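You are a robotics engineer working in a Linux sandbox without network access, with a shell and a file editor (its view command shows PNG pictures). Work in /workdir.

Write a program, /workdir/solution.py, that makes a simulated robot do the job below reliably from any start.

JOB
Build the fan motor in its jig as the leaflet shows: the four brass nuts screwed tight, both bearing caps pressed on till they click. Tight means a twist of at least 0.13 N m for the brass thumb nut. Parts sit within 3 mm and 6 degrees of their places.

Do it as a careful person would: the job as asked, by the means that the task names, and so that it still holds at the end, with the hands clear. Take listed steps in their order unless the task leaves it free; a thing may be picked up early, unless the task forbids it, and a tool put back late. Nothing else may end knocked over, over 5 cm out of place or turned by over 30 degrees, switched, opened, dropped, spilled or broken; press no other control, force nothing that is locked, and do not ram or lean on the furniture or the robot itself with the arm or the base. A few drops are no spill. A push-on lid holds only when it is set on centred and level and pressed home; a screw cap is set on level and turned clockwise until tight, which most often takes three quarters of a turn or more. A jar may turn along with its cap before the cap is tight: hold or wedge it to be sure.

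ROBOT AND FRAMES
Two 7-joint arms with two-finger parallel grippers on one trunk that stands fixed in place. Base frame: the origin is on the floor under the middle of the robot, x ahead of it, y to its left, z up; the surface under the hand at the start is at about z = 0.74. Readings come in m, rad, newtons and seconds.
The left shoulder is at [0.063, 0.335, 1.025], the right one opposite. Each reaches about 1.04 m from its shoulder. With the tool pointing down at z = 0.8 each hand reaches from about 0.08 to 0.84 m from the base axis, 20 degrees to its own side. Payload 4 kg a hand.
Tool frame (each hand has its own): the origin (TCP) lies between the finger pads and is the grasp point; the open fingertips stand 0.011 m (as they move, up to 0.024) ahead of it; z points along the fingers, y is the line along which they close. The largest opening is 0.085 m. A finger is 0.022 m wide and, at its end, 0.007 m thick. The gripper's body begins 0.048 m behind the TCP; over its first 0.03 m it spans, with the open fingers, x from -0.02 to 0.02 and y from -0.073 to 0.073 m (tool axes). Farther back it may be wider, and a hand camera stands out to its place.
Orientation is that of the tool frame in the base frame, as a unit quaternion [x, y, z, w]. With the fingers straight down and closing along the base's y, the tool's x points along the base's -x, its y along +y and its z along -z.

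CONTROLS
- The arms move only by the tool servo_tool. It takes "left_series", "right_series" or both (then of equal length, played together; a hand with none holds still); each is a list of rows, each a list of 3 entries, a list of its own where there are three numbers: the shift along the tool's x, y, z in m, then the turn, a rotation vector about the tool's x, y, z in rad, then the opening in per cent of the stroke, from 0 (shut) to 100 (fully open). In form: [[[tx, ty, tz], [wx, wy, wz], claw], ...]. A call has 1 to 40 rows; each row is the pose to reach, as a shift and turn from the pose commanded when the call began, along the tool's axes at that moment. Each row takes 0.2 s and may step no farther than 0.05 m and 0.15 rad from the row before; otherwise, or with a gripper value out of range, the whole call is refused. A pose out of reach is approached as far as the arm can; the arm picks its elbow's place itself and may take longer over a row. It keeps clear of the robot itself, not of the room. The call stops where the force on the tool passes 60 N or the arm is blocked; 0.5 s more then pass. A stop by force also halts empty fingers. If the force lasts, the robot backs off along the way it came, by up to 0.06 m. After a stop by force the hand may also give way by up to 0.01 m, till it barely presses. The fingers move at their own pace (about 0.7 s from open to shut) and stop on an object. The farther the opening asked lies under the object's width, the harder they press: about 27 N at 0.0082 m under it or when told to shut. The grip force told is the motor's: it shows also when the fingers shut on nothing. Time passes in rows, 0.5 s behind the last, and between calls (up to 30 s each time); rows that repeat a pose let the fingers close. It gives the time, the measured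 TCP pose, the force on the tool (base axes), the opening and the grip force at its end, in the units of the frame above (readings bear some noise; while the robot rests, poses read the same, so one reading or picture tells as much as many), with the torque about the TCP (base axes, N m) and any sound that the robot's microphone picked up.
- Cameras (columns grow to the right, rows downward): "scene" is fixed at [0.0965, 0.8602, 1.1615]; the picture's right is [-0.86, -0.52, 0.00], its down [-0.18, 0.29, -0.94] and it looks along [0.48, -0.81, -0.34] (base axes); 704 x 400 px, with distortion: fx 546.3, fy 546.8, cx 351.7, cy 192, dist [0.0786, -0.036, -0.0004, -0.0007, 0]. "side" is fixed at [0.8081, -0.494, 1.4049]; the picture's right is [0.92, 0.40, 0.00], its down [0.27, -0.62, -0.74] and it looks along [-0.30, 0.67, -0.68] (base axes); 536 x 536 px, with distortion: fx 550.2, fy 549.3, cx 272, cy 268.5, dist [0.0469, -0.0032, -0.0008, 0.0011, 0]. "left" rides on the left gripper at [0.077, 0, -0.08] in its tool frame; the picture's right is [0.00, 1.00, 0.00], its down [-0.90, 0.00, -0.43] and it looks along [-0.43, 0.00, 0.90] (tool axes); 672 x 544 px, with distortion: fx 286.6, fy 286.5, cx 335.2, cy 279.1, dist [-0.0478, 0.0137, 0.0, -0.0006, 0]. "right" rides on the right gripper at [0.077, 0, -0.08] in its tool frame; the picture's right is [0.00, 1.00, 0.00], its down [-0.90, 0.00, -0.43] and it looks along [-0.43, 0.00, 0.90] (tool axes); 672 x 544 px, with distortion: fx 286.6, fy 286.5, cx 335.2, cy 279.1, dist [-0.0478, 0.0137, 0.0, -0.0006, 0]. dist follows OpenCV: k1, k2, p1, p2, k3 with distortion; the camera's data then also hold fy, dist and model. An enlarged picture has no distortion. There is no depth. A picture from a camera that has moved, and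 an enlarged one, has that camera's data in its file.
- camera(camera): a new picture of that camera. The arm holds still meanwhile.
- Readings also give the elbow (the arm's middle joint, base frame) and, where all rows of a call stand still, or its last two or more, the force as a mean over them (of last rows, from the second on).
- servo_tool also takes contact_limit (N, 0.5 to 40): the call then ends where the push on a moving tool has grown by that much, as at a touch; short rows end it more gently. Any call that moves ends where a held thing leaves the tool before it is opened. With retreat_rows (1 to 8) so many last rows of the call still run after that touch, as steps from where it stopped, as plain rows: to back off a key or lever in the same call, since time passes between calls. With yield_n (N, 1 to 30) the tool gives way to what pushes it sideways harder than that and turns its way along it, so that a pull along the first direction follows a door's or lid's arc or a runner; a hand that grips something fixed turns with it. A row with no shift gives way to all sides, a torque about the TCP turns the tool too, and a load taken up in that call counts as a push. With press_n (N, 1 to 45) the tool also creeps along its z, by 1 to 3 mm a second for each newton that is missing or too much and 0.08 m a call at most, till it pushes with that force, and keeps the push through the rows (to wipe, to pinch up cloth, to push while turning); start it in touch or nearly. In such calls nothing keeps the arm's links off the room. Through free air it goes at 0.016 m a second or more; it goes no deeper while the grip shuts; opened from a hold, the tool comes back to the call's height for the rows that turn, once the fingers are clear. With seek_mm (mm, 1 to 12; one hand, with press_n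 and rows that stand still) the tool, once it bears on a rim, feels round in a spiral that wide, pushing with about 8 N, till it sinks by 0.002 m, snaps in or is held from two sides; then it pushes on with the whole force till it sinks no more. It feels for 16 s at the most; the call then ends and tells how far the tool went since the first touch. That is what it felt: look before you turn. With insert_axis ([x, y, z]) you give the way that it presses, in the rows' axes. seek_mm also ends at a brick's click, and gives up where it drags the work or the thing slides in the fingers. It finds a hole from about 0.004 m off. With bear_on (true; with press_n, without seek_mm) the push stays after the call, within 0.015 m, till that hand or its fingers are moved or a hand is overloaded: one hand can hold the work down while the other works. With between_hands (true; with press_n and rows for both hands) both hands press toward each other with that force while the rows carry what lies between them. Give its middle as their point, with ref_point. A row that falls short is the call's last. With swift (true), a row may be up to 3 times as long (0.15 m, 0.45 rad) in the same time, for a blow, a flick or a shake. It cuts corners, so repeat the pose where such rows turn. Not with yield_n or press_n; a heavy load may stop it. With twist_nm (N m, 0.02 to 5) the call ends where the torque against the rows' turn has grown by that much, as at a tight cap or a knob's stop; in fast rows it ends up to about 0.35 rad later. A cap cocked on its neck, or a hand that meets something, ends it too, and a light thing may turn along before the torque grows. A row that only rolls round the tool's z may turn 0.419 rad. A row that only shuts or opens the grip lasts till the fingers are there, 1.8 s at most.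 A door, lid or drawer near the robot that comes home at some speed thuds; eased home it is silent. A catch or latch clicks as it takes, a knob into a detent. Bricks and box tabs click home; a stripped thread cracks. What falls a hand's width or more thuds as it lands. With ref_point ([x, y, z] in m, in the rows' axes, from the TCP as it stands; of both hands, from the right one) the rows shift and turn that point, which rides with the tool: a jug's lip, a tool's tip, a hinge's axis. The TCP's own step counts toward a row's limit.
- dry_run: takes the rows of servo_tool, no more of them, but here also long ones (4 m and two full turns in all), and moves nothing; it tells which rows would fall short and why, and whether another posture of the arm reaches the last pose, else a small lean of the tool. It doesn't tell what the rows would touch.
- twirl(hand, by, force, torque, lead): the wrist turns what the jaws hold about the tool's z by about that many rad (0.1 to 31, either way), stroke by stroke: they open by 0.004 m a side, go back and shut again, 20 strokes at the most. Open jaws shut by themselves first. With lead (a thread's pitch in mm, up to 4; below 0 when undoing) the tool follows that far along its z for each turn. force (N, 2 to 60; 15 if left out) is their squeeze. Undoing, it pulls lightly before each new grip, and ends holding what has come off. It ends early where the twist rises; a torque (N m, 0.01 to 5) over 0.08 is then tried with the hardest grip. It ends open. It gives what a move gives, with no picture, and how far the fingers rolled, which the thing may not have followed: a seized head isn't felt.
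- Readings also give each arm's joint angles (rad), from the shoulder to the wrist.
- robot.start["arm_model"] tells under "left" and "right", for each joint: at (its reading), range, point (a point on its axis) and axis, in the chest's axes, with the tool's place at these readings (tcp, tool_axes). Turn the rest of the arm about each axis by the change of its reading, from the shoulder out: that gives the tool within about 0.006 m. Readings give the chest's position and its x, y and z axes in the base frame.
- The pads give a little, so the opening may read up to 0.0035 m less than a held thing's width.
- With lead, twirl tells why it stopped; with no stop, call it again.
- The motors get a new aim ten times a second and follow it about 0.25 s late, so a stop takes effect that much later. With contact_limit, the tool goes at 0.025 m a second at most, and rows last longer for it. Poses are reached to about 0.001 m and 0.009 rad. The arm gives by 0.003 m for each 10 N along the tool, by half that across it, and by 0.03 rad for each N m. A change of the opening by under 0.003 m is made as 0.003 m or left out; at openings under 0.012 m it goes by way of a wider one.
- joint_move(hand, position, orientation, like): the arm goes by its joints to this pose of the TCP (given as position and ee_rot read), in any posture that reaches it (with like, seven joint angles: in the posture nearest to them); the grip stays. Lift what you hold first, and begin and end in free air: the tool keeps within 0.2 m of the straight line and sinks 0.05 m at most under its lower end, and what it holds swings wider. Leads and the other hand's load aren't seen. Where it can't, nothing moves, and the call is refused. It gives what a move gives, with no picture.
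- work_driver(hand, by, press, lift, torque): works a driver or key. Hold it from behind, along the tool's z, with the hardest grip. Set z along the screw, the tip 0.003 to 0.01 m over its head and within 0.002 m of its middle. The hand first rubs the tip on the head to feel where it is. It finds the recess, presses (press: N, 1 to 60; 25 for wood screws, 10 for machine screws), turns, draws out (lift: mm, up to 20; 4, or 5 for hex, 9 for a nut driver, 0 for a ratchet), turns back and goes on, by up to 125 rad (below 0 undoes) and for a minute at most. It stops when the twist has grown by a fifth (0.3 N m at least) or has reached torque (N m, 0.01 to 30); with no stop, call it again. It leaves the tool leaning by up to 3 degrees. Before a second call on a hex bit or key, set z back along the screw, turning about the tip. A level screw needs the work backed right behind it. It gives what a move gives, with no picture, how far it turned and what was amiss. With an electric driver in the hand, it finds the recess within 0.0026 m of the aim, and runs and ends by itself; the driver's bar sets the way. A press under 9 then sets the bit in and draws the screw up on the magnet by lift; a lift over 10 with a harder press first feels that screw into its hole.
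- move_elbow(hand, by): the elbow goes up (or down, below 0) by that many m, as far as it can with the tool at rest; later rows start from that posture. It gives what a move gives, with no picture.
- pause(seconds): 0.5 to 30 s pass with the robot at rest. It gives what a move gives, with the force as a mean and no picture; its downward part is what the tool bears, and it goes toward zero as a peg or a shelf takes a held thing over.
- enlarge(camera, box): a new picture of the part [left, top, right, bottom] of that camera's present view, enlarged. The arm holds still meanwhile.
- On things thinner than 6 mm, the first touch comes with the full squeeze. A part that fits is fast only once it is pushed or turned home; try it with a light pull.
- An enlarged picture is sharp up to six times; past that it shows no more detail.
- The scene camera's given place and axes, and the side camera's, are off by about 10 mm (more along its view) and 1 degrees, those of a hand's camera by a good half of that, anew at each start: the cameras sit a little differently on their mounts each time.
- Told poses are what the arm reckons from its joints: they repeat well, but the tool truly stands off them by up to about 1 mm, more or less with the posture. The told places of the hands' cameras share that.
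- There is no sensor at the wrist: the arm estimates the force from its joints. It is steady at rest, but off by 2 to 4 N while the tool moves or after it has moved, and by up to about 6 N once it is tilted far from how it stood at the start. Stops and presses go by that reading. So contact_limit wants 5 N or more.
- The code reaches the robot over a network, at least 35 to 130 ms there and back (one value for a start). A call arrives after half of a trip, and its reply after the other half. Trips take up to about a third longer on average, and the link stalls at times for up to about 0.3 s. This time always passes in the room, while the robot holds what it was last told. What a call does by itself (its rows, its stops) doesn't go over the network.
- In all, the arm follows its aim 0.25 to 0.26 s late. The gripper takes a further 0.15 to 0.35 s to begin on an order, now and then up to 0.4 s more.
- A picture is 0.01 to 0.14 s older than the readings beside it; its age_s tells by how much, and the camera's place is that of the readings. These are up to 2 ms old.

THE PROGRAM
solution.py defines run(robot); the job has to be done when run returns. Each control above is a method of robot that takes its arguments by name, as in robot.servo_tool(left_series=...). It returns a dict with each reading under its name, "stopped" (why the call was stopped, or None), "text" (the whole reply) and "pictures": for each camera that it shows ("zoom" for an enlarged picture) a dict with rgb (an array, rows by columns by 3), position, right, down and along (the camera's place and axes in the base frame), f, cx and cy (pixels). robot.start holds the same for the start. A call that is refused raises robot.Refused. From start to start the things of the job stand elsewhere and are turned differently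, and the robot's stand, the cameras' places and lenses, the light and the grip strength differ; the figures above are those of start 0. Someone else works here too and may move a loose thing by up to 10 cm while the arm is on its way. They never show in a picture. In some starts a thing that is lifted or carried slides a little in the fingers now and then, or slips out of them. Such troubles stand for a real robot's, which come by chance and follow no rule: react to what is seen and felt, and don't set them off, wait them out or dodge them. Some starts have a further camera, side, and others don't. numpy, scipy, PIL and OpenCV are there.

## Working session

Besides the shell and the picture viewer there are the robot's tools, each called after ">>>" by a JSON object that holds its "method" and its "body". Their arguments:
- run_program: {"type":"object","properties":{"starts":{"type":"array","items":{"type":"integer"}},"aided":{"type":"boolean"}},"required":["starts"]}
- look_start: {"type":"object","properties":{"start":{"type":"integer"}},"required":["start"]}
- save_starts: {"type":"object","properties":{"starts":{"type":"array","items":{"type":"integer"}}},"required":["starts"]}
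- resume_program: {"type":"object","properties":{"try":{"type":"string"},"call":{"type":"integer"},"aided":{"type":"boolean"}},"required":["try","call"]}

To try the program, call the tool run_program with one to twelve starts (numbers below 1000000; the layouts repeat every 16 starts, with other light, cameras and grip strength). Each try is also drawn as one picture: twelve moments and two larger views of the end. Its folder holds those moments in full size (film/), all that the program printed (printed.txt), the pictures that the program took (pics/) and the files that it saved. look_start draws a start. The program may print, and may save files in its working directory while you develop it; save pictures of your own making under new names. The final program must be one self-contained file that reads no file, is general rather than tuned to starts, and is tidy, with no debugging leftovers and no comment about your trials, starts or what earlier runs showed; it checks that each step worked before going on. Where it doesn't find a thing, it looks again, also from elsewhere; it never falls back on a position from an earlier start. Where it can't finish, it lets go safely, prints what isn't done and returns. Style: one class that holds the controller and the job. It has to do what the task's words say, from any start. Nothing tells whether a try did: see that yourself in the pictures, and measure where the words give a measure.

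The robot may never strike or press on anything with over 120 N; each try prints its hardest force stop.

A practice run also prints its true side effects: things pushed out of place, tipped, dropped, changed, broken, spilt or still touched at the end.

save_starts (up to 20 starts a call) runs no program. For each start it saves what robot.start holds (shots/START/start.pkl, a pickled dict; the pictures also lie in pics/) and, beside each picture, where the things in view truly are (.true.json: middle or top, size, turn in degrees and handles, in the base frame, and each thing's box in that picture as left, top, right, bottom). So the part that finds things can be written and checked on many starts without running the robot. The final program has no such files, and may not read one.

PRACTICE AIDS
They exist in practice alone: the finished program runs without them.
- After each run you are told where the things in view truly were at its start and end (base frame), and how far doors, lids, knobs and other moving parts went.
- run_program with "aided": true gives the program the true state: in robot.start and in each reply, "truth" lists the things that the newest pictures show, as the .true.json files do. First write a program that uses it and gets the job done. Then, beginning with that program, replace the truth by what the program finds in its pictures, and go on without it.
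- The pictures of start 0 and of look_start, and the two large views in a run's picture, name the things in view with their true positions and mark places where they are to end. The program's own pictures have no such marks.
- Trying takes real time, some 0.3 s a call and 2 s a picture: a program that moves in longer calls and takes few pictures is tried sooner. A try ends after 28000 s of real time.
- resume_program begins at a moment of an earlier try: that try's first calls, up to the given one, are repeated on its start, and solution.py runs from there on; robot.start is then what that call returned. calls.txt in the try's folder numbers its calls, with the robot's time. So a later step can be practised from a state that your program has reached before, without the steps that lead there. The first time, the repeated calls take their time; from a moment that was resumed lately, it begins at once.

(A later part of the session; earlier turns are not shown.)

View /workdir/dev/a.png

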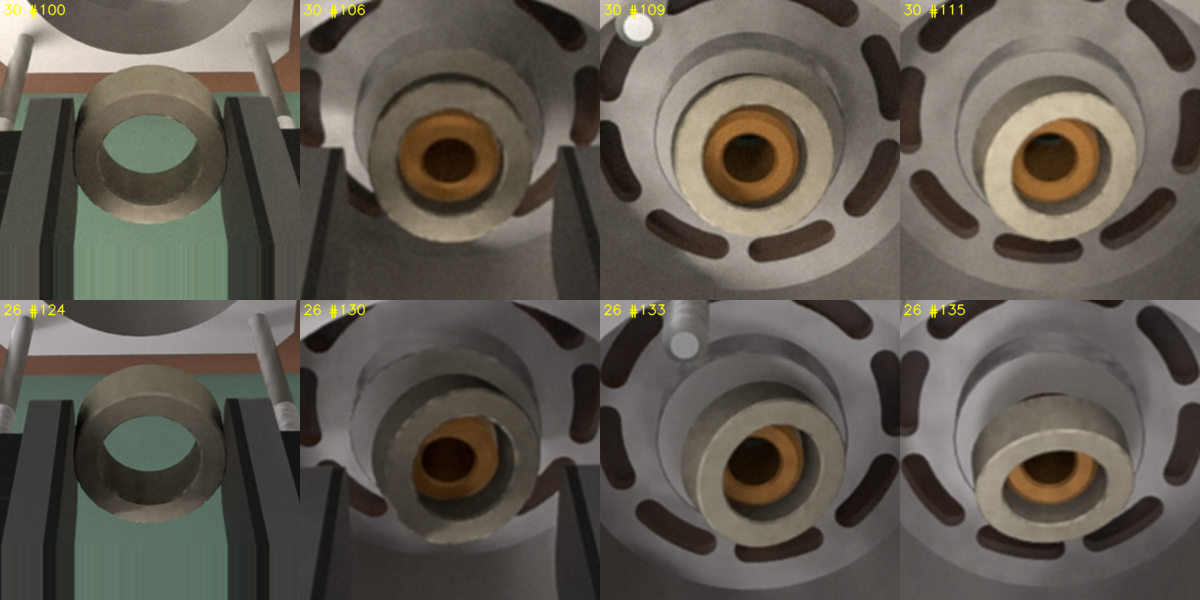

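```bash
cd /workdir && wc -l src/*.py && cat src/00_head.py src/10_motion.py
```

```text
  215 src/00_head.py
  154 src/10_motion.py
  212 src/20_vision.py
  168 src/30_setup.py
  100 src/40_find.py
  125 src/50_plan.py
  173 src/60_handle.py
  163 src/65_fallen.py
  141 src/70_fit.py
  140 src/80_job.py
    4 src/90_run.py
 1595 total
"""Builds the fan motor in its jig, step by step as the leaflet shows.

The hand cameras are calibrated on the jig. Every part is then located by fitting an edge
model to enlarged pictures: on the bench, in the fingers, and once more in its place.
Lengths are in millimetres and poses are 4 x 4 matrices in the base frame. A part's own
frame has its origin in the middle of its foot, with z along its axis.
"""
from contextlib import suppress
from itertools import product
from types import SimpleNamespace as Record

import cv2
import numpy as np
from numpy.linalg import inv, norm
from scipy import ndimage
from scipy.optimize import least_squares
from scipy.spatial import cKDTree
from scipy.spatial.transform import Rotation

HANDS = {"left": 1, "right": -1}
UP = np.array([0.0, 0.0, 1.0])
QUARTER = np.pi / 2
CORNERS = np.array([[1, 1], [-1, -1], [-1, 1], [1, -1]])


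def ring(bore, radius, top, bevel=0.4, floors=(0.3, 0.3)):
    return [(bore, floors[0]), (bore, top - 0.5), (bore + 0.4, top), (radius - bevel, top),
            (radius, top - bevel - 0.1), (radius, floors[1])]


# Each shape as seen from above: its (radius, height) corners from the axis outward.
PROFILES = {
    "jig": [(7, 0), (7, 16)],
    "studded bell": [(5, 0), (5, 4), *ring(8.2, 15.9, 13, floors=(4, 4)), (32.8, 4), (32.8, 30)],
    "front bell": [(5, 20), (5, 24), *ring(8.2, 15.9, 33, floors=(24, 24))],
    "stator": [(22.45, 10), (22.45, 26)],
    "rotor": [(0, 118), (2.7, 118), (4, 116.7), (4, 56), (19.55, 56), (19.55, 54), (21.85, 54),
              (21.85, 38)],
    "shaft": [(0, 10), (2.7, 10), (4, 8.7), (4, 0)],
    "bearing": ring(4.25, 8, 17, 1.0, (0.3, 1)),
    "felt ring": ring(8.25, 12.9, 8),
    "blue cap": ring(4.93, 15.5, 10, floors=(8.2, 0.3)),
    "black cap": ring(4.93, 15.5, 10, floors=(8.2, 0.3)),
    "spacer": ring(4.22, 7, 10),
    "thrust ring": ring(4.22, 9, 7),
    "slinger": ring(4.22, 8, 9),
    "nut": [(2.8, 0), (2.8, 10), (9, 10), (9, 0)],
}
SQUARE = ("studded bell", "stator", "front bell")
HALF_SIDE = 38.0
STUDS = 29.0 * CORNERS
JIG_HALF = np.array([62.5, 67.5])
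JIG_SCREWS = np.c_[CORNERS * [51.0, 56.0], np.full(4, 16.7)]

# How each part shows from above: the height and radii of its plainest circles, and the
# ranges of hue, saturation and brightness (against the mat's) between them.
ANY_HUE = (-180, 180)
LOOKS = {
    "studded bell": (30, (32.8,), ANY_HUE, (0, 0.3), (0.7, 9)),
    "front bell": (24, (22.5, 27.5), ANY_HUE, (0, 0.3), (0.7, 9)),
    "stator": (31, (23, 32), (5, 35), (0.5, 1), (0.4, 9)),
    "rotor": (55, (19.55, 21.85), ANY_HUE, (0, 0.3), (0.7, 9)),
    "bearing": (16.5, (4.4, 7.9), (15, 65), (0.2, 1), (0.5, 9)),
    "felt ring": (8, (8.4, 12.8), ANY_HUE, (0, 0.4), (1.0, 9)),
    "blue cap": (10, (5.1, 15.4), (-165, -110), (0.2, 1), (0.5, 9)),
    "black cap": (10, (5.1, 15.4), ANY_HUE, (0, 0.3), (0, 1.15)),
    "spacer": (10, (4.4, 6.9), ANY_HUE, (0, 0.3), (1.0, 9)),
    "thrust ring": (7, (4.4, 8.9), (-20, 14), (0.3, 1), (0.6, 9)),
    "slinger": (9, (4.4, 7.9), (42, 65), (0.3, 1), (0.9, 9)),
    "nut": (10, (2.8, 9.0), (32, 70), (0.1, 1), (0.6, 9)),
}
LARGE = SQUARE + ("rotor",)
FASTENED = ("nut", "blue cap", "black cap")
MAT_TINT = np.array([0.76, 1.0, 0.85])

# How each part is taken: its width between the pads and the fingertips' height over its foot.
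GRIPS = {
    "studded bell": (76, 14), "stator": (76, 10), "front bell": (76, 5), "rotor": (8, 80),
    "bearing": (16, 10), "felt ring": (25.8, 1.5), "blue cap": (31, 2.5), "black cap": (31, 2.5),
    "spacer": (14, 2), "thrust ring": (18, 1.5), "slinger": (16, 1.5), "nut": (18, 2.5),
}

# The leaflet's steps: the part, its place in the jig, and the height of its foot where it
# first meets the motor.
STEPS = [Record(kind=kind, place=np.array(place, float), entry=entry) for kind, place, entry in [
    ("studded bell", (0, 0, 16), 27),
    ("bearing", (0, 0, 20), 29),
    ("felt ring", (0, 0, 29), 37),
    ("blue cap", (0, 0, 29), 37),
    ("stator", (0, 0, 36), 86),
    ("rotor", (0, 0, 8), 39),
    ("spacer", (0, 0, 64), 126),
    ("thrust ring", (0, 0, 74), 126),
    ("front bell", (0, 0, 62), 106),
    *[("nut", (*stud, 86), 96) for stud in STUDS],
    ("bearing", (0, 0, 86), 126),
    ("felt ring", (0, 0, 95), 126),
    ("black cap", (0, 0, 95), 118),
    ("slinger", (0, 0, 105), 126)]]
ROTOR_BODY, ROTOR_NECK = 46, 104    # from the rotor's foot to its middle, and to its long end
SHAFT_END = 116     # where the last 10 mm of the fitted rotor's shaft begin

PITCH, NUT_TURNS = 0.8, 6.3
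STROKE = 2.5        # how far the wrist rolls to either side while it runs a nut down
TORQUES = (0.2, 0.2, 0.17, 0.17, 0.15, 0.15, 0.15)    # N m; weak fingers slip at the higher ones
TOUCH = 7           # N; the least push that the arm feels for certain
GAP = 3.5           # between an open finger and the part
LYING = 0.8         # the tilt from which a part counts as lying on its side
AWKWARD = 10        # the cost of a grip from which a better way is sought
ATTEMPTS = 7

BENCH = 740.0       # the bench top, roughly; it is measured at the jig
UPPER_ARM, FOREARM = 420.8, 314.5
WRIST = 309.5       # from the TCP back to the wrist's centre
REACH = 724.0       # from the shoulder to the wrist, with the elbow still a little bent
TWIST = 2.45        # how far the hand may be turned from the arm's own direction


def frame(position=(0, 0, 0), turn=(0, 0, 0)):
    pose = np.eye(4)
    pose[:3, :3] = Rotation.from_rotvec(turn).as_matrix()
    pose[:3, 3] = position
    return pose


def upright(position, yaw=0.0):
    return frame(position, yaw * UP)


def tool_frame(position, heading, lean=0.0):
    """Fingers down, the camera toward `heading`, the fingers leaning that way by `lean`."""
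    return upright(position, heading) @ frame(turn=(0, -lean, 0)) @ np.diag([1.0, -1, -1, 1])


def shifted(pose, shift):
    return frame(shift) @ pose


def at_height(pose, z):
    return shifted(pose, (z - pose[2, 3]) * UP)


def apply(pose, points):
    return np.asarray(points, float) @ pose[:3, :3].T + pose[:3, 3]


def yaw_of(pose):
    return np.arctan2(pose[1, 0], pose[0, 0])


def tilt_of(pose):
    return np.arccos(np.clip(pose[2, 2], -1, 1))


def wrap(angle, period=2 * np.pi):
    return (angle + period / 2) % period - period / 2


def unit(vectors):
    return vectors / (norm(vectors, axis=-1, keepdims=True) + 1e-12)


def sample(image, pixels):
    """The image's values at sub-pixel places, zero outside it."""
    flat = pixels.reshape(-1, pixels.shape[-2], 2).astype(np.float32)
    values = cv2.remap(image, flat, None, cv2.INTER_LINEAR)
    return values.reshape(pixels.shape[:-1] + image.shape[2:])


def arc(radius, z, centre=(0, 0), start=0.0, span=2 * np.pi):
    """Edge samples along a level arc: rows of position and direction."""
    count = int(np.clip(radius * 6, 24, 72) * span / (2 * np.pi)) + 1
    a = start + (np.arange(count) + 0.5) * span / count
    return np.c_[centre[0] + radius * np.cos(a), centre[1] + radius * np.sin(a), z + 0 * a,
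                 -np.sin(a), np.cos(a), 0 * a]


def line(start, end, step=2.5):
    start, end = np.array(start, float), np.array(end, float)
    count = int(norm(end - start) / step) + 1
    share = (np.arange(count)[:, None] + 0.5) / count
    return np.c_[start + share * (end - start), np.tile(unit(end - start), (count, 1))]


def repeated(edges, times):
    """The edges, repeated evenly round the z axis."""
    edges = np.vstack(edges).reshape(-1, 3)
    return [apply(frame(turn=2 * np.pi * k / times * UP), edges).reshape(-1, 6)
            for k in range(times)]


class FanMotorBuilder:
    def __init__(self, robot):
        self.robot = robot
        self.reading = start = robot.start
        chest = np.eye(4)
        chest[:3, :3] = np.array(start["chest axes"]).T
        chest[:3, 3] = 1e3 * np.array(start["chest position"])
        self.arms = {}
        for hand in HANDS:
            model = start["arm_model"][hand]
            tool, lens = self.tool(hand), start["pictures"][hand]
            self.arms[hand] = Record(
                shoulder=apply(chest, 1e3 * np.r_[model["point"][0][:2], model["point"][1][2]]),
                roll_sense=np.sign(model["axis"][6][2]), lens=lens,
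                mount=inv(tool) @ self.camera_pose(lens), correction=np.eye(4),
                bias=np.zeros(3), aim=tool, opening=85.0, jig=None, mat=None)
        self.bench, self.jig = BENCH, None
        self.scenery = self.mat = np.zeros((0, 3))
        self.loose, self.done = [], 0
        self.stack, self.sway = np.eye(4), np.zeros(3)
        self.hand, self.held = "left", None
        self.last_kind, self.last_seen = STEPS[0].kind, np.array([500, 0, BENCH])
        self.offered, self.sounds = None, ""

    # ------------------------------------------------------------------ motion

    def command(self, control, **arguments):
        self.reading = getattr(self.robot, control)(**arguments)
        self.sounds += str(self.reading.get("heard") or "")
        return self.reading

    def tool(self, hand):
        return frame(1e3 * np.array(self.reading[f"{hand}_position"]),
                     Rotation.from_quat(self.reading[f"{hand}_ee_rot"]).as_rotvec())

    def width(self, hand):
        return 1e3 * self.reading[f"{hand}_grip_width"]

    def squeeze(self, hand):
        return self.reading[f"{hand}_grasp_force"]

    def joints(self, hand):
        return self.reading[f"{hand}_joint angles"]

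    def bearing_from_shoulder(self, hand, point):
        offset = point[:2] - self.arms[hand].shoulder[:2]
        return np.arctan2(offset[1], offset[0])

    def twist(self, hand, pose):
        return wrap(yaw_of(pose) - self.bearing_from_shoulder(hand, pose[:3, 3]))

    def stretch(self, hand, pose):
        return norm(apply(pose, (0, 0, -WRIST)) - self.arms[hand].shoulder)

    def bend(self, hand, pose):
        """How far the wrist is bent down, with the elbow on top; near zero it would flip over."""
        wrist = apply(pose, (0, 0, -WRIST)) - self.arms[hand].shoulder
        cosine = (wrist @ wrist + FOREARM ** 2 - UPPER_ARM ** 2) / (2 * FOREARM * norm(wrist))
        forearm = np.arcsin(unit(wrist)[2]) - np.arccos(np.clip(cosine, -1, 1))
        return forearm + QUARTER - np.arctan2(pose[:3, 2] @ unit(wrist * [1, 1, 0]), -pose[2, 2])

    def reaches(self, hand, pose):
        return (275 < self.stretch(hand, pose) < REACH and abs(self.twist(hand, pose)) < TWIST
                and 0.2 < self.bend(hand, pose) < 1.95)

    def swing(self, hand, start, goal):
        """The turn about the vertical from start to goal that stays in the wrist's range."""
        rolled = self.arms[hand].roll_sense * self.joints(hand)[6]
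        now = rolled + wrap(self.twist(hand, start) - rolled)
        return (self.twist(hand, goal) - now + self.bearing_from_shoulder(hand, goal[:3, 3])
                - self.bearing_from_shoulder(hand, start[:3, 3]))

    @staticmethod
    def blend(start, goal, share, swing=0.0):
        rest = Rotation.from_matrix((inv(start) @ frame(turn=-swing * UP) @ goal)[:3, :3])
        pose = frame(turn=share * swing * UP) @ start @ frame(turn=share * rest.as_rotvec())
        pose[:3, 3] = start[:3, 3] + share * (goal[:3, 3] - start[:3, 3])
        return pose

    def pace(self, path, step):
        """Poses one row apart along a path of poses, easing in and out."""
        cost = [max(norm(b[:3, 3] - a[:3, 3]) / step,
                    Rotation.from_matrix(a[:3, :3].T @ b[:3, :3]).magnitude() / 0.145, 1e-6)
                for a, b in zip(path, path[1:])]
        along = np.r_[0, np.cumsum(cost)]
        shares = [1.0] * int(np.ceil(along[-1]))
        if step > 15 and along[-1] > 0.4:
            shares = [0.5] + shares[1:] + [0.5, 0.15]
        marks = np.interp(np.cumsum(shares) / sum(shares) * along[-1], along, range(len(path)))
        legs = np.minimum(marks.astype(int), len(path) - 2)
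        return [self.blend(path[i], path[i + 1], mark - i) for i, mark in zip(legs, marks)]

    def play(self, tracks, **options):
        """Sends each hand through its list of poses, one row a pose."""
        length = max(map(len, tracks.values()))
        size = int(np.ceil(length / np.ceil(length / 36)))
        for first in range(0, length, size):
            series = {}
            for hand, poses in tracks.items():
                arm = self.arms[hand]
                origin, previous, rows = inv(arm.aim), np.array([0, 0, 0, 1.0]), []
                for index in range(first, min(first + size, length)):
                    arm.aim = poses[min(index, len(poses) - 1)]
                    step = origin @ arm.aim
                    q = Rotation.from_matrix(step[:3, :3]).as_quat()
                    previous = q = q if q @ previous >= 0 else -q
                    turn = unit(q[:3]) * 2 * np.arctan2(norm(q[:3]), q[3])
                    rows.append([(step[:3, 3] / 1e3).tolist(), turn.tolist(),
                                 min(100.0, arm.opening / 0.85)])
                series[f"{hand}_series"] = rows
            self.command("servo_tool", **series, **options)
            for hand in tracks:
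                self.follow(hand)
            self.check_grip()
            if self.reading["stopped"]:
                break
        return self.reading

    def check_grip(self):
        hand, held = self.hand, self.held
        left = "left the tool" in (self.reading["stopped"] or "") and self.squeeze(hand) < 0.4
        if held and (left or self.width(hand) < held.width - 3):
            self.held, self.last_seen = None, (self.last_seen + self.tool(hand)[:3, 3]) / 2
            raise RuntimeError(f"the {held.kind} slipped out of the fingers")

    def follow(self, hand):
        """Keeps track of the commanded pose, round which the measured one wanders a little."""
        arm, tool, stop = self.arms[hand], self.tool(hand), self.reading["stopped"]
        gap = inv(arm.aim) @ tool
        shift, turn = gap[:3, 3], Rotation.from_matrix(gap[:3, :3]).as_rotvec()
        if stop and "row's line" in stop and norm((tool - arm.aim)[:2, 3]) < 3 and norm(turn) < 0.03:
            arm.aim = shifted(arm.aim, (tool - arm.aim)[2, 3] * UP)
        elif stop:
            arm.aim = tool
        else:
            arm.aim = arm.aim @ frame(np.where(abs(shift) > 1.5, 1, 0.3) * shift,
                                      np.where(abs(turn) > 0.02, 1, 0.2) * turn)

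    def move(self, hand, *path, step=40.0, hold=0, **options):
        poses = self.pace([self.arms[hand].aim, *path], step)
        return self.play({hand: poses + poses[-1:] * hold}, **options)

    def sweep(self, hand, goal):
        """Close poses on the straight way from where the hand is to the goal."""
        start = self.arms[hand].aim
        swing = self.swing(hand, start, goal)
        count = int(max(norm(goal[:2, 3] - start[:2, 3]) / 8, abs(swing) / 0.08)) + 2
        return [self.blend(start, goal, share, swing) for share in np.linspace(0, 1, count)]

    def set_grip(self, hand, opening):
        self.arms[hand].opening = opening = min(opening, 85.0)
        self.command("servo_tool", **{f"{hand}_series": [[[0, 0, 0], [0, 0, 0], opening / 0.85]]})


    def pinch(self, hand, width):
        """Closes so lightly on a soft part that it stays round."""
        opening = width - 1.8
        for _ in range(6):
            self.set_grip(hand, opening)
            if not self.reading["stopped"]:
                self.play({hand: [self.arms[hand].aim]})
            if not self.reading["stopped"]:
                if 0.7 < self.squeeze(hand) < 3:
                    return
                opening += 0.3 * np.sign(self.squeeze(hand) - 1.5)
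            self.set_grip(hand, width + 2 * GAP)
        raise RuntimeError("the fingers get no hold on the felt ring")

    def straighten(self, hand):
        """Swings an arm round that reaches back over its shoulder, where it has little range."""
        arm, angles = self.arms[hand], self.joints(hand)
        if max(abs(angles[0]), abs(angles[2])) > 1.75:
            near = arm.shoulder + (320, 0, 30)
            self.move(hand, tool_frame(near, yaw_of(arm.aim)))
            self.command("joint_move", hand=hand, position=(near / 1e3).tolist(),
                         orientation=[1, 0, 0, 0], like=[0, 0.1, 0, 1.8, 0, 1.2, 0])
            arm.aim = self.tool(hand)
```

```bash
cd /workdir && cat src/20_vision.py src/30_setup.py
```

```text
    # ------------------------------------------------------------------ pictures

    @staticmethod
    def camera_pose(picture):
        axes = np.array([picture["right"], picture["down"], picture["along"]]).T
        return frame(1e3 * np.array(picture["position"]), Rotation.from_matrix(axes).as_rotvec())

    def enlarge(self, hand, box):
        reply = self.robot.enlarge(camera=hand, box=[int(round(edge)) for edge in box])
        return self.make_view(hand, reply["pictures"]["zoom"])

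    def make_view(self, hand, picture):
        arm = self.arms[hand]
        told = shifted(self.camera_pose(picture), -arm.bias)
        rgb = np.asarray(picture["rgb"], np.float32)
        return Record(hand=hand, rgb=rgb, told=told, pose=told @ arm.correction,
                      tool=told @ inv(arm.mount), read=self.tool(hand), width=self.width(hand),
                      f=picture["f"], centre=np.array([picture["cx"], picture["cy"]]),
                      slopes=self.slopes(rgb))

    def shoot(self, hand, points, margin):
        """An enlarged picture that just holds the points, with a margin round them."""
        arm = self.arms[hand]
        size = np.array(arm.lens["rgb"].shape[1::-1], float)
        local = apply(inv(self.tool(hand) @ arm.mount @ arm.correction), np.atleast_2d(points))
        depth = np.maximum(local[:, 2:], 20)
        rays = np.vstack([local[:, :2] - margin, local[:, :2] + margin]) / np.vstack([depth] * 2)
        bend = 1 + arm.lens["dist"][0] * np.minimum((rays ** 2).sum(1, keepdims=True), 1)
        pixels = np.clip(arm.lens["f"] * rays * bend + [arm.lens["cx"], arm.lens["cy"]], 0, size)
        half = size / 2 * np.clip((np.ptp(pixels, axis=0) / size).max(), 1 / 6, 1)
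        middle = np.clip((pixels.min(0) + pixels.max(0)) / 2, half, size - half)
        return self.enlarge(hand, np.r_[middle - half, middle + half])

    @staticmethod
    def project(view, points):
        local = (points - view.pose[:3, 3]) @ view.pose[:3, :3]
        return view.f * local[..., :2] / np.maximum(local[..., 2:], 1) + view.centre

    @staticmethod
    def on_plane(view, pixels, z):
        rays = (np.asarray(pixels, float) - view.centre) / view.f
        rays = np.concatenate([rays, np.ones_like(rays[..., :1])], -1) @ view.pose[:3, :3].T
        return view.pose[:3, 3] + rays * (z - view.pose[2, 3]) / np.minimum(rays[..., 2:], -0.2)

    @staticmethod
    def slopes(rgb):
        smooth = cv2.GaussianBlur(rgb, (0, 0), 0.7)
        return cv2.Scharr(smooth, -1, 1, 0) / 32, cv2.Scharr(smooth, -1, 0, 1) / 32

    @staticmethod
    def edge_field(slopes):
        """Each pixel's edge direction as a doubled angle, weighted by a saturating contrast."""
        gx, gy = slopes
        xx, yy, xy = (gx * gx).sum(2), (gy * gy).sum(2), (gx * gy).sum(2)
        contrast = np.sqrt(xx + yy) + 1e-3
        return np.dstack([xx - yy, 2 * xy]) / (contrast * (contrast + 8))[..., None]

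    # ------------------------------------------------------------------ edge models

    @staticmethod
    def surface(kind, points):
        """The height of a shape's upper surface over points of its own frame."""
        radii, heights = np.array(PROFILES[kind], float).T
        radius = np.hypot(points[..., 0], points[..., 1])
        round_part = kind not in SQUARE and kind != "jig"
        z = np.interp(radius, radii + 1e-6 * np.arange(len(radii)), heights, left=-np.inf,
                      right=-np.inf if round_part else heights[-1])
        if kind == "stator":
            z = z + 2 * np.sqrt(np.maximum(25 - (radius - 27.5) ** 2, 0))
        half = JIG_HALF if kind == "jig" else HALF_SIDE
        return np.where((np.abs(points[..., :2]) <= half).all(-1), z, -np.inf)

    @staticmethod
    def outline(kind, eye):
        """All edges of a shape, with the flanks of its cylinders as seen from `eye`."""
        def turned(profile, centre=(0, 0)):
            found = [arc(radius, z, centre) for radius, z in profile if radius > 0]
            offset = eye[:2] - centre
            for (radius, top), (below, foot) in zip(profile, profile[1:]):
                if radius == below and top > foot and norm(offset) > 1.5 * radius:
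                    for side in (-1, 1):
                        a = np.arctan2(*offset[::-1]) + side * np.arccos(radius / norm(offset))
                        xy = centre + radius * np.array([np.cos(a), np.sin(a)])
                        found.append(line([*xy, foot], [*xy, top], max(1.5, (top - foot) / 25)))
            return found

        profile = PROFILES[kind]
        edges, top = turned(profile), profile[-1][1]
        if kind == "shaft":
            del edges[2]
        elif kind == "jig":
            x, y = JIG_HALF
            edges += [arc(3.85, screw[2], screw[:2]) for screw in JIG_SCREWS] * 2
            edges += repeated([line((x, 8 - y, top), (x, y - 8, top), 4),
                               line((8 - x, y, top), (x - 8, y, top), 4)], 2)
            edges += repeated([line((d, -16, 27), (d, 16, 27)) for d in (40.5, 50.5)], 4)
        elif kind in SQUARE:
            edges += repeated([line((HALF_SIDE, -32, top), (HALF_SIDE, 32, top), 2),
                               line((HALF_SIDE, 32, top), (32, HALF_SIDE, top), 2)], 4)
            if kind == "studded bell":
                for stud in STUDS:
                    edges += [arc(1.6, 80, stud)] + turned([(2.4, 70), (2.4, 33)], stud)[2:]
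            else:
                edges += [arc(3, top, stud) for stud in STUDS] * 2
            if kind != "stator":
                floor = 4 if kind == "studded bell" else top
                edges += repeated([arc(r, floor, start=-0.17, span=0.34) for r in (22.5, 27.5)], 8)
        return np.vstack(edges)

    def visible_edges(self, view, kind, pose, screens=()):
        """The shape's edges that neither itself, the fingers nor the `screens` hide."""
        eye = view.pose[:3, 3]
        edges = self.outline(kind, apply(inv(pose), eye))
        points = apply(pose, edges[:, :3])
        pixels = self.project(view, points)
        seen = ((pixels > 3) & (pixels < np.array(view.rgb.shape[1::-1]) - 4)).all(1)
        rays = points[:, None] + unit(eye - points)[:, None] * np.geomspace(0.3, 110, 30)[:, None]
        for other, place in [(kind, pose), *screens]:
            if (kind, other) == ("shaft", "rotor"):
                continue
            local = apply(inv(place), rays)
            seen &= ~((local[..., 2] > 0)
                      & (local[..., 2] < self.surface(other, local) - 0.02)).any(1)
        local, eye = apply(inv(view.tool), points), apply(inv(view.tool), eye)
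        for x in (11.5, 0, -11.5):
            share = (eye[0] - x) / np.maximum(eye[0] - local[:, :1], 1e-3)
            _, y, z = (eye + share * (local - eye)).T
            seen &= ~((share[:, 0] < 1) & (z < self.fingertip(view.width) + 0.5)
                      & (abs(abs(y) - view.width / 2 - 8) < 8))
        return edges[seen]

    @staticmethod
    def fingertip(opening):
        """How far the fingertips stand ahead of the TCP; they swing on links."""
        return np.sqrt(57.0 ** 2 - (opening / 2 - 5) ** 2) - 32.6

    def edge_pixels(self, view, pose, edges):
        pixels = self.project(view, apply(pose, edges[:, :3]))
        along = unit(self.project(view, apply(pose, edges[:, :3] + 0.1 * edges[:, 3:])) - pixels)
        return pixels, np.c_[-along[:, 1], along[:, 0]]

    @staticmethod
    def scale(view, point):
        """Pixels per millimetre at a point."""
        return view.f / max((point - view.pose[:3, 3]) @ view.pose[:3, 2], 20)

    def search(self, view, kind, guesses, span, screens=()):
        """The best match among the guessed poses, each shifted level by up to `span`."""
        scale = self.scale(view, guesses[0][:3, 3])
        step = max(span / 20, 1.2 / scale)
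        field = cv2.GaussianBlur(self.edge_field(view.slopes), (0, 0), 0.5 * step * scale)
        ticks = step * np.arange(-int(span / step), int(span / step) + 1)
        shifts = np.stack(np.meshgrid(ticks, ticks, [0.0]), -1).reshape(-1, 1, 3)
        best, found = -np.inf, guesses[0]
        for guess in guesses:
            edges = self.visible_edges(view, kind, guess, screens)
            edges = edges[::len(edges) // 300 + 1]
            if len(edges) < 12:
                continue
            nx, ny = self.edge_pixels(view, guess, edges)[1].T
            met = sample(field, self.project(view, apply(guess, edges[:, :3]) + shifts))
            scores = (met[..., 0] * (nx * nx - ny * ny) + met[..., 1] * 2 * nx * ny).mean(1)
            if scores.max() > best:
                best, found = scores.max(), shifted(guess, shifts[scores.argmax(), 0])
        return found

    def match(self, view, pixels, normals, reach):
        """For each model edge: the offset to the picture's edge beside it, and a weight."""
        ticks = np.arange(-2 * np.ceil(reach) - 1, 2 * np.ceil(reach) + 2) / 2
        places = pixels[:, None] + ticks[:, None] * normals[:, None]
        gx, gy = (sample(slope, places) for slope in view.slopes)
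        nx, ny = normals[:, None, :1], normals[:, None, 1:]
        across, along = norm(gx * nx + gy * ny, axis=2), norm(gx * ny - gy * nx, axis=2)
        across = ndimage.gaussian_filter1d(across, 0.8, axis=1, mode="nearest")
        before, here, after = across[:, :-2], across[:, 1:-1], across[:, 2:]
        peak = (here >= before) & (here > after) & (here > 1.5) & (here > 1.5 * along[:, 1:-1])
        merit = peak * here / (here + 8)
        pick = np.arange(len(pixels)), (merit / (1 + (1.5 * ticks[1:-1] / reach) ** 2)).argmax(1)
        nudge = 0.25 * (after - before)[pick] / np.maximum((2 * here - before - after)[pick], 1e-6)
        return ticks[1:-1][pick[1]] + np.clip(nudge, -0.5, 0.5), merit[pick]

    def refine(self, views, kind, pose, slack, screens=()):
        """Fits the pose to the edges in the views; gives it with the share of edges found.

        `slack` says how far the pose may be off: in level place, height, tilt and yaw.
        """
        level, height, tilt, yaw = slack
        round_part = kind not in SQUARE and kind != "jig"
        spread = np.array([level, level, height, tilt, tilt, 0 if round_part else yaw]) + 1e-7
        pivot = apply(pose, (0, 0, max(z for _, z in PROFILES[kind]) / 2))
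        start, change, support = pose, np.zeros(6), 0.0
        for reach in (5, 3.5, 2.5, 2, 1.5, 1.5):
            matrix, vector, found = np.diag(spread ** -2), -change / spread ** 2, []
            for view in views:
                edges = self.visible_edges(view, kind, pose, screens)
                if len(edges) < 12:
                    return pose, 0.0
                pixels, normals = self.edge_pixels(view, pose, edges)
                offset, weight = self.match(view, pixels, normals, reach)
                found.append((weight > 0) & (abs(offset) < 1.2))
                points = apply(pose, edges[:, :3])
                motions = [*np.eye(3), *(np.cross(axis, points - pivot) for axis in np.eye(3))]
                slope = np.array([((self.project(view, points + 1e-3 * motion) - pixels)
                                   * normals).sum(1) * 1e3 for motion in motions])
                weight = 0.3 * weight / (1 + (2.5 * offset / reach) ** 2)
                matrix = matrix + (slope * weight) @ slope.T
                vector = vector + (slope * weight) @ offset
            change = change + np.linalg.solve(matrix, vector)
            pose = frame(pivot + change[:3], change[3:]) @ frame(-pivot) @ start
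            support = np.concatenate(found).mean()
        return pose, support

    # ------------------------------------------------------------------ jig and calibration

    def plan_view(self, view, z, cell):
        """The view redrawn on the level plane at height z, with each cell's place."""
        height, width = view.rgb.shape[:2]
        corners = self.on_plane(view, [[0, 0], [width, 0], [0, height], [width, height]], z)
        low = np.maximum(corners.min(0)[:2], view.pose[:2, 3] - 450)
        high = np.minimum(corners.max(0)[:2], view.pose[:2, 3] + 450)
        x, y = np.meshgrid(*(np.arange(a, b, cell) for a, b in zip(low, high)))
        places = np.dstack([x, y, np.full_like(x, z)])
        blur = max(0.4 * cell * self.scale(view, corners.mean(0)), 0.1)
        return sample(cv2.GaussianBlur(view.rgb, (0, 0), blur), self.project(view, places)), places

    @staticmethod
    def correlate(field, edges, cell):
        """How well level edges match a plan view's edge field, for each place of their origin."""
        half = int(np.abs(edges[:, :2]).max() / cell) + 2
        columns, rows = np.rint(edges[:, :2] / cell).astype(int).T + half
        tx, ty = edges[:, 3], edges[:, 4]
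        score = 0
        for channel, weights in enumerate((ty * ty - tx * tx, -2 * tx * ty)):
            kernel = np.zeros((2 * half + 1, 2 * half + 1), np.float32)
            np.add.at(kernel, (rows, columns), weights / len(edges))
            score = score + cv2.filter2D(field[..., channel], -1, kernel,
                                         borderType=cv2.BORDER_CONSTANT)
        return score

    @staticmethod
    def peaks(score, apart, count):
        cells = np.argwhere((score == ndimage.maximum_filter(score, apart)) & (score > 0))
        return [tuple(cell) for cell in cells[np.argsort(-score[tuple(cells.T)])[:count]]]

    def spot_jig(self, view, bench):
        """The jig's pose in a wide view, with the share of its edges found."""
        rgb, places = self.plan_view(view, bench + 16, 2.0)
        red, green, blue = np.moveaxis(rgb, 2, 0)
        brown = ((red > 1.12 * green) & (green < 1.7 * blue + 10)).astype(np.float32)
        mat = (green > 1.05 * red).astype(np.float32)
        score = (cv2.blur(brown, (55, 55)) - 0.5).clip(0) * cv2.blur(mat, (95, 95))
        fits = [(None, 0.0)]
        for cell in self.peaks(score, 50, 3):
            guesses = [upright(self.on_plane(view, self.project(view, places[cell]), z + 16)
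                               - 16 * UP, yaw)
                       for yaw in np.radians(np.arange(-90, 90, 3)) for z in (bench - 6, bench + 6)]
            pose = self.search(view, "jig", guesses, 30)
            fits.append(self.refine([view], "jig", pose, (10, 15, 0.01, 0.1)))
        return max(fits, key=lambda fit: fit[1])

    def reconcile(self, hand, views):
        """Takes out the small offset between the camera's told places and the tool's readings."""
        arm = self.arms[hand]
        axes = np.vstack([np.c_[view.read[:3, :3], np.eye(3)] for view in views])
        levers = np.concatenate([(view.told - view.read)[:3, 3] for view in views])
        fit = np.linalg.solve(axes.T @ axes + np.diag([0, 0, 0, 0.05, 0.05, 0.05]), axes.T @ levers)
        turns = Rotation.from_matrix([(inv(view.read) @ view.told)[:3, :3] for view in views])
        arm.mount, arm.bias = frame(fit[:3], turns.mean().as_rotvec()), arm.bias + fit[3:]
        for view in views:
            view.told = shifted(view.told, -fit[3:])
        self.note("mount", hand, fit)  # DEV

    def calibrate(self, hand, views):
        """Finds how the hand's camera truly sits, from views of the jig at different angles."""
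        self.reconcile(hand, views)
        arm, seen = self.arms[hand], []
        marks = np.vstack([JIG_SCREWS, (0, 0, 16)])
        for view in views:
            ray = unit(self.jig[:3, 3] - view.pose[:3, 3])
            guesses = [shifted(self.jig, depth * ray) @ frame(turn=yaw * UP)
                       for depth in range(-20, 21, 4) for yaw in (-0.025, 0, 0.025)]
            pose = self.search(view, "jig", guesses, 28)
            for _ in range(2):
                pose, support = self.refine([view], "jig", pose, (10, 10, 0.03, 0.05))
            if support > 0.6:
                seen.append((view, self.project(view, apply(pose, marks))))
        if len(seen) < 4:
            return False

        def misfit(x):
            jig = upright(x[6:9], x[9])
            errors = [x[:3] / 30, x[3:6] / 0.05]
            for view, pixels in seen:
                view.pose = view.told @ frame(x[:3], x[3:6])
                errors.append((self.project(view, apply(jig, marks)) - pixels).ravel())
            return np.concatenate(errors)

        fit = least_squares(misfit, np.r_[np.zeros(6), self.jig[:3, 3], yaw_of(self.jig)],
                            x_scale="jac", loss="soft_l1")
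        arm.correction, arm.jig = frame(fit.x[:3], fit.x[3:6]), upright(fit.x[6:9], fit.x[9])
        self.note("calib", hand, len(seen), fit.x[:3], 1e3 * fit.x[3:6], fit.x[6:9], 1e3 * fit.x[9], fit.fun.std())  # DEV
        return fit.fun.std() < 1.5

    def vantage(self, hand, point, heading, lean, height, slant):
        """A pose `height` over the point from which the camera sees it `slant` off the vertical.

        Where that is out of reach, the nearest pose toward the shoulder.
        """
        pose = tool_frame(point + height * UP, heading, lean)
        eye = (pose @ self.arms[hand].mount)[:3, 3] - point
        wanted = eye[2] * np.tan(slant) * np.array([np.cos(heading), np.sin(heading)])
        pose = self.within_reach(hand, shifted(pose, np.r_[wanted - eye[:2], 0]))
        if lean > -0.3 and (self.bend(hand, pose) < 0.35 or self.stretch(hand, pose) < 300):
            return self.vantage(hand, point, heading, lean - 0.05, height, slant + 0.04)
        return pose

    def within_reach(self, hand, pose):
        inward = unit((self.arms[hand].shoulder - apply(pose, (0, 0, -WRIST))) * [1, 1, 0])
        for _ in range(150):
            if self.stretch(hand, pose) < REACH:
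                break
            pose = shifted(pose, 3 * inward)
        return pose

    def rest_pose(self, hand):
        side = HANDS[hand]
        return tool_frame((490, side * 520, self.bench + 280), side * 0.4)

    def move_both(self, goals):
        self.play({hand: self.pace(self.sweep(hand, goal), 45) + [goal]
                   for hand, goal in goals.items()})

    def find_jig(self):
        for x, y in ((560, 200), (680, 200), (440, 200), (560, 350)):
            self.move_both({hand: tool_frame((x, side * y, self.bench + 300), 0, 0.3)
                            for hand, side in HANDS.items()})
            fits = [self.spot_jig(self.enlarge(hand, (0, 0, 672, 544)), self.bench)
                    for hand in HANDS]
            pose, support = max(fits, key=lambda fit: fit[1])
            if support > 0.7:
                self.jig = upright(pose[:3, 3], yaw_of(pose))
                return
        raise RuntimeError("the jig was not found")

    def circle(self, hand, points, height):
        """Pictures of the points from six directions."""
        middle, views = points.mean(0), []
        outward = self.bearing_from_shoulder(hand, middle)
        for twist, lean, slant in ((0, 0.7, -0.5), (-0.7, 0.3, 0.05), (-1.6, 0, 0.1), (0, 0, 0.3),
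                                   (1.6, 0, 0.35), (0.7, 0.35, -0.3)):
            self.travel(hand, self.vantage(hand, middle, outward + twist, lean, height, slant), 85)
            views.append(self.shoot(hand, points, 20))
        return views

    def calibrate_hands(self):
        for hand, other in (("left", "right"), ("right", "left")):
            self.move_both({other: self.rest_pose(other)})
            views = []
            for height in (165, 190):
                views += self.circle(hand, apply(self.jig, JIG_SCREWS), height)
                if self.calibrate(hand, views):
                    break
            else:
                raise RuntimeError(f"the {hand} camera could not be calibrated")
            self.jig = self.arms[hand].jig
        self.bench = np.mean([arm.jig[2, 3] for arm in self.arms.values()])

    def scan(self, shift=(0, 0)):
        """Enlarged pictures of the bench all round the jig, taken by both hands."""
        views = []
        for ahead in (-130, 130):
            goals = {}
            for hand, side in HANDS.items():
                spot = np.r_[self.jig[:2, 3] + shift + (ahead, side * 200), self.bench]
                goals[hand] = self.vantage(hand, spot, 0, 0.35, 300, 0.1)
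            self.move_both(goals)
            views += [self.enlarge(hand, (left, 100, left + 300, 343))
                      for hand in HANDS for left in (60, 312)]
        return views
```

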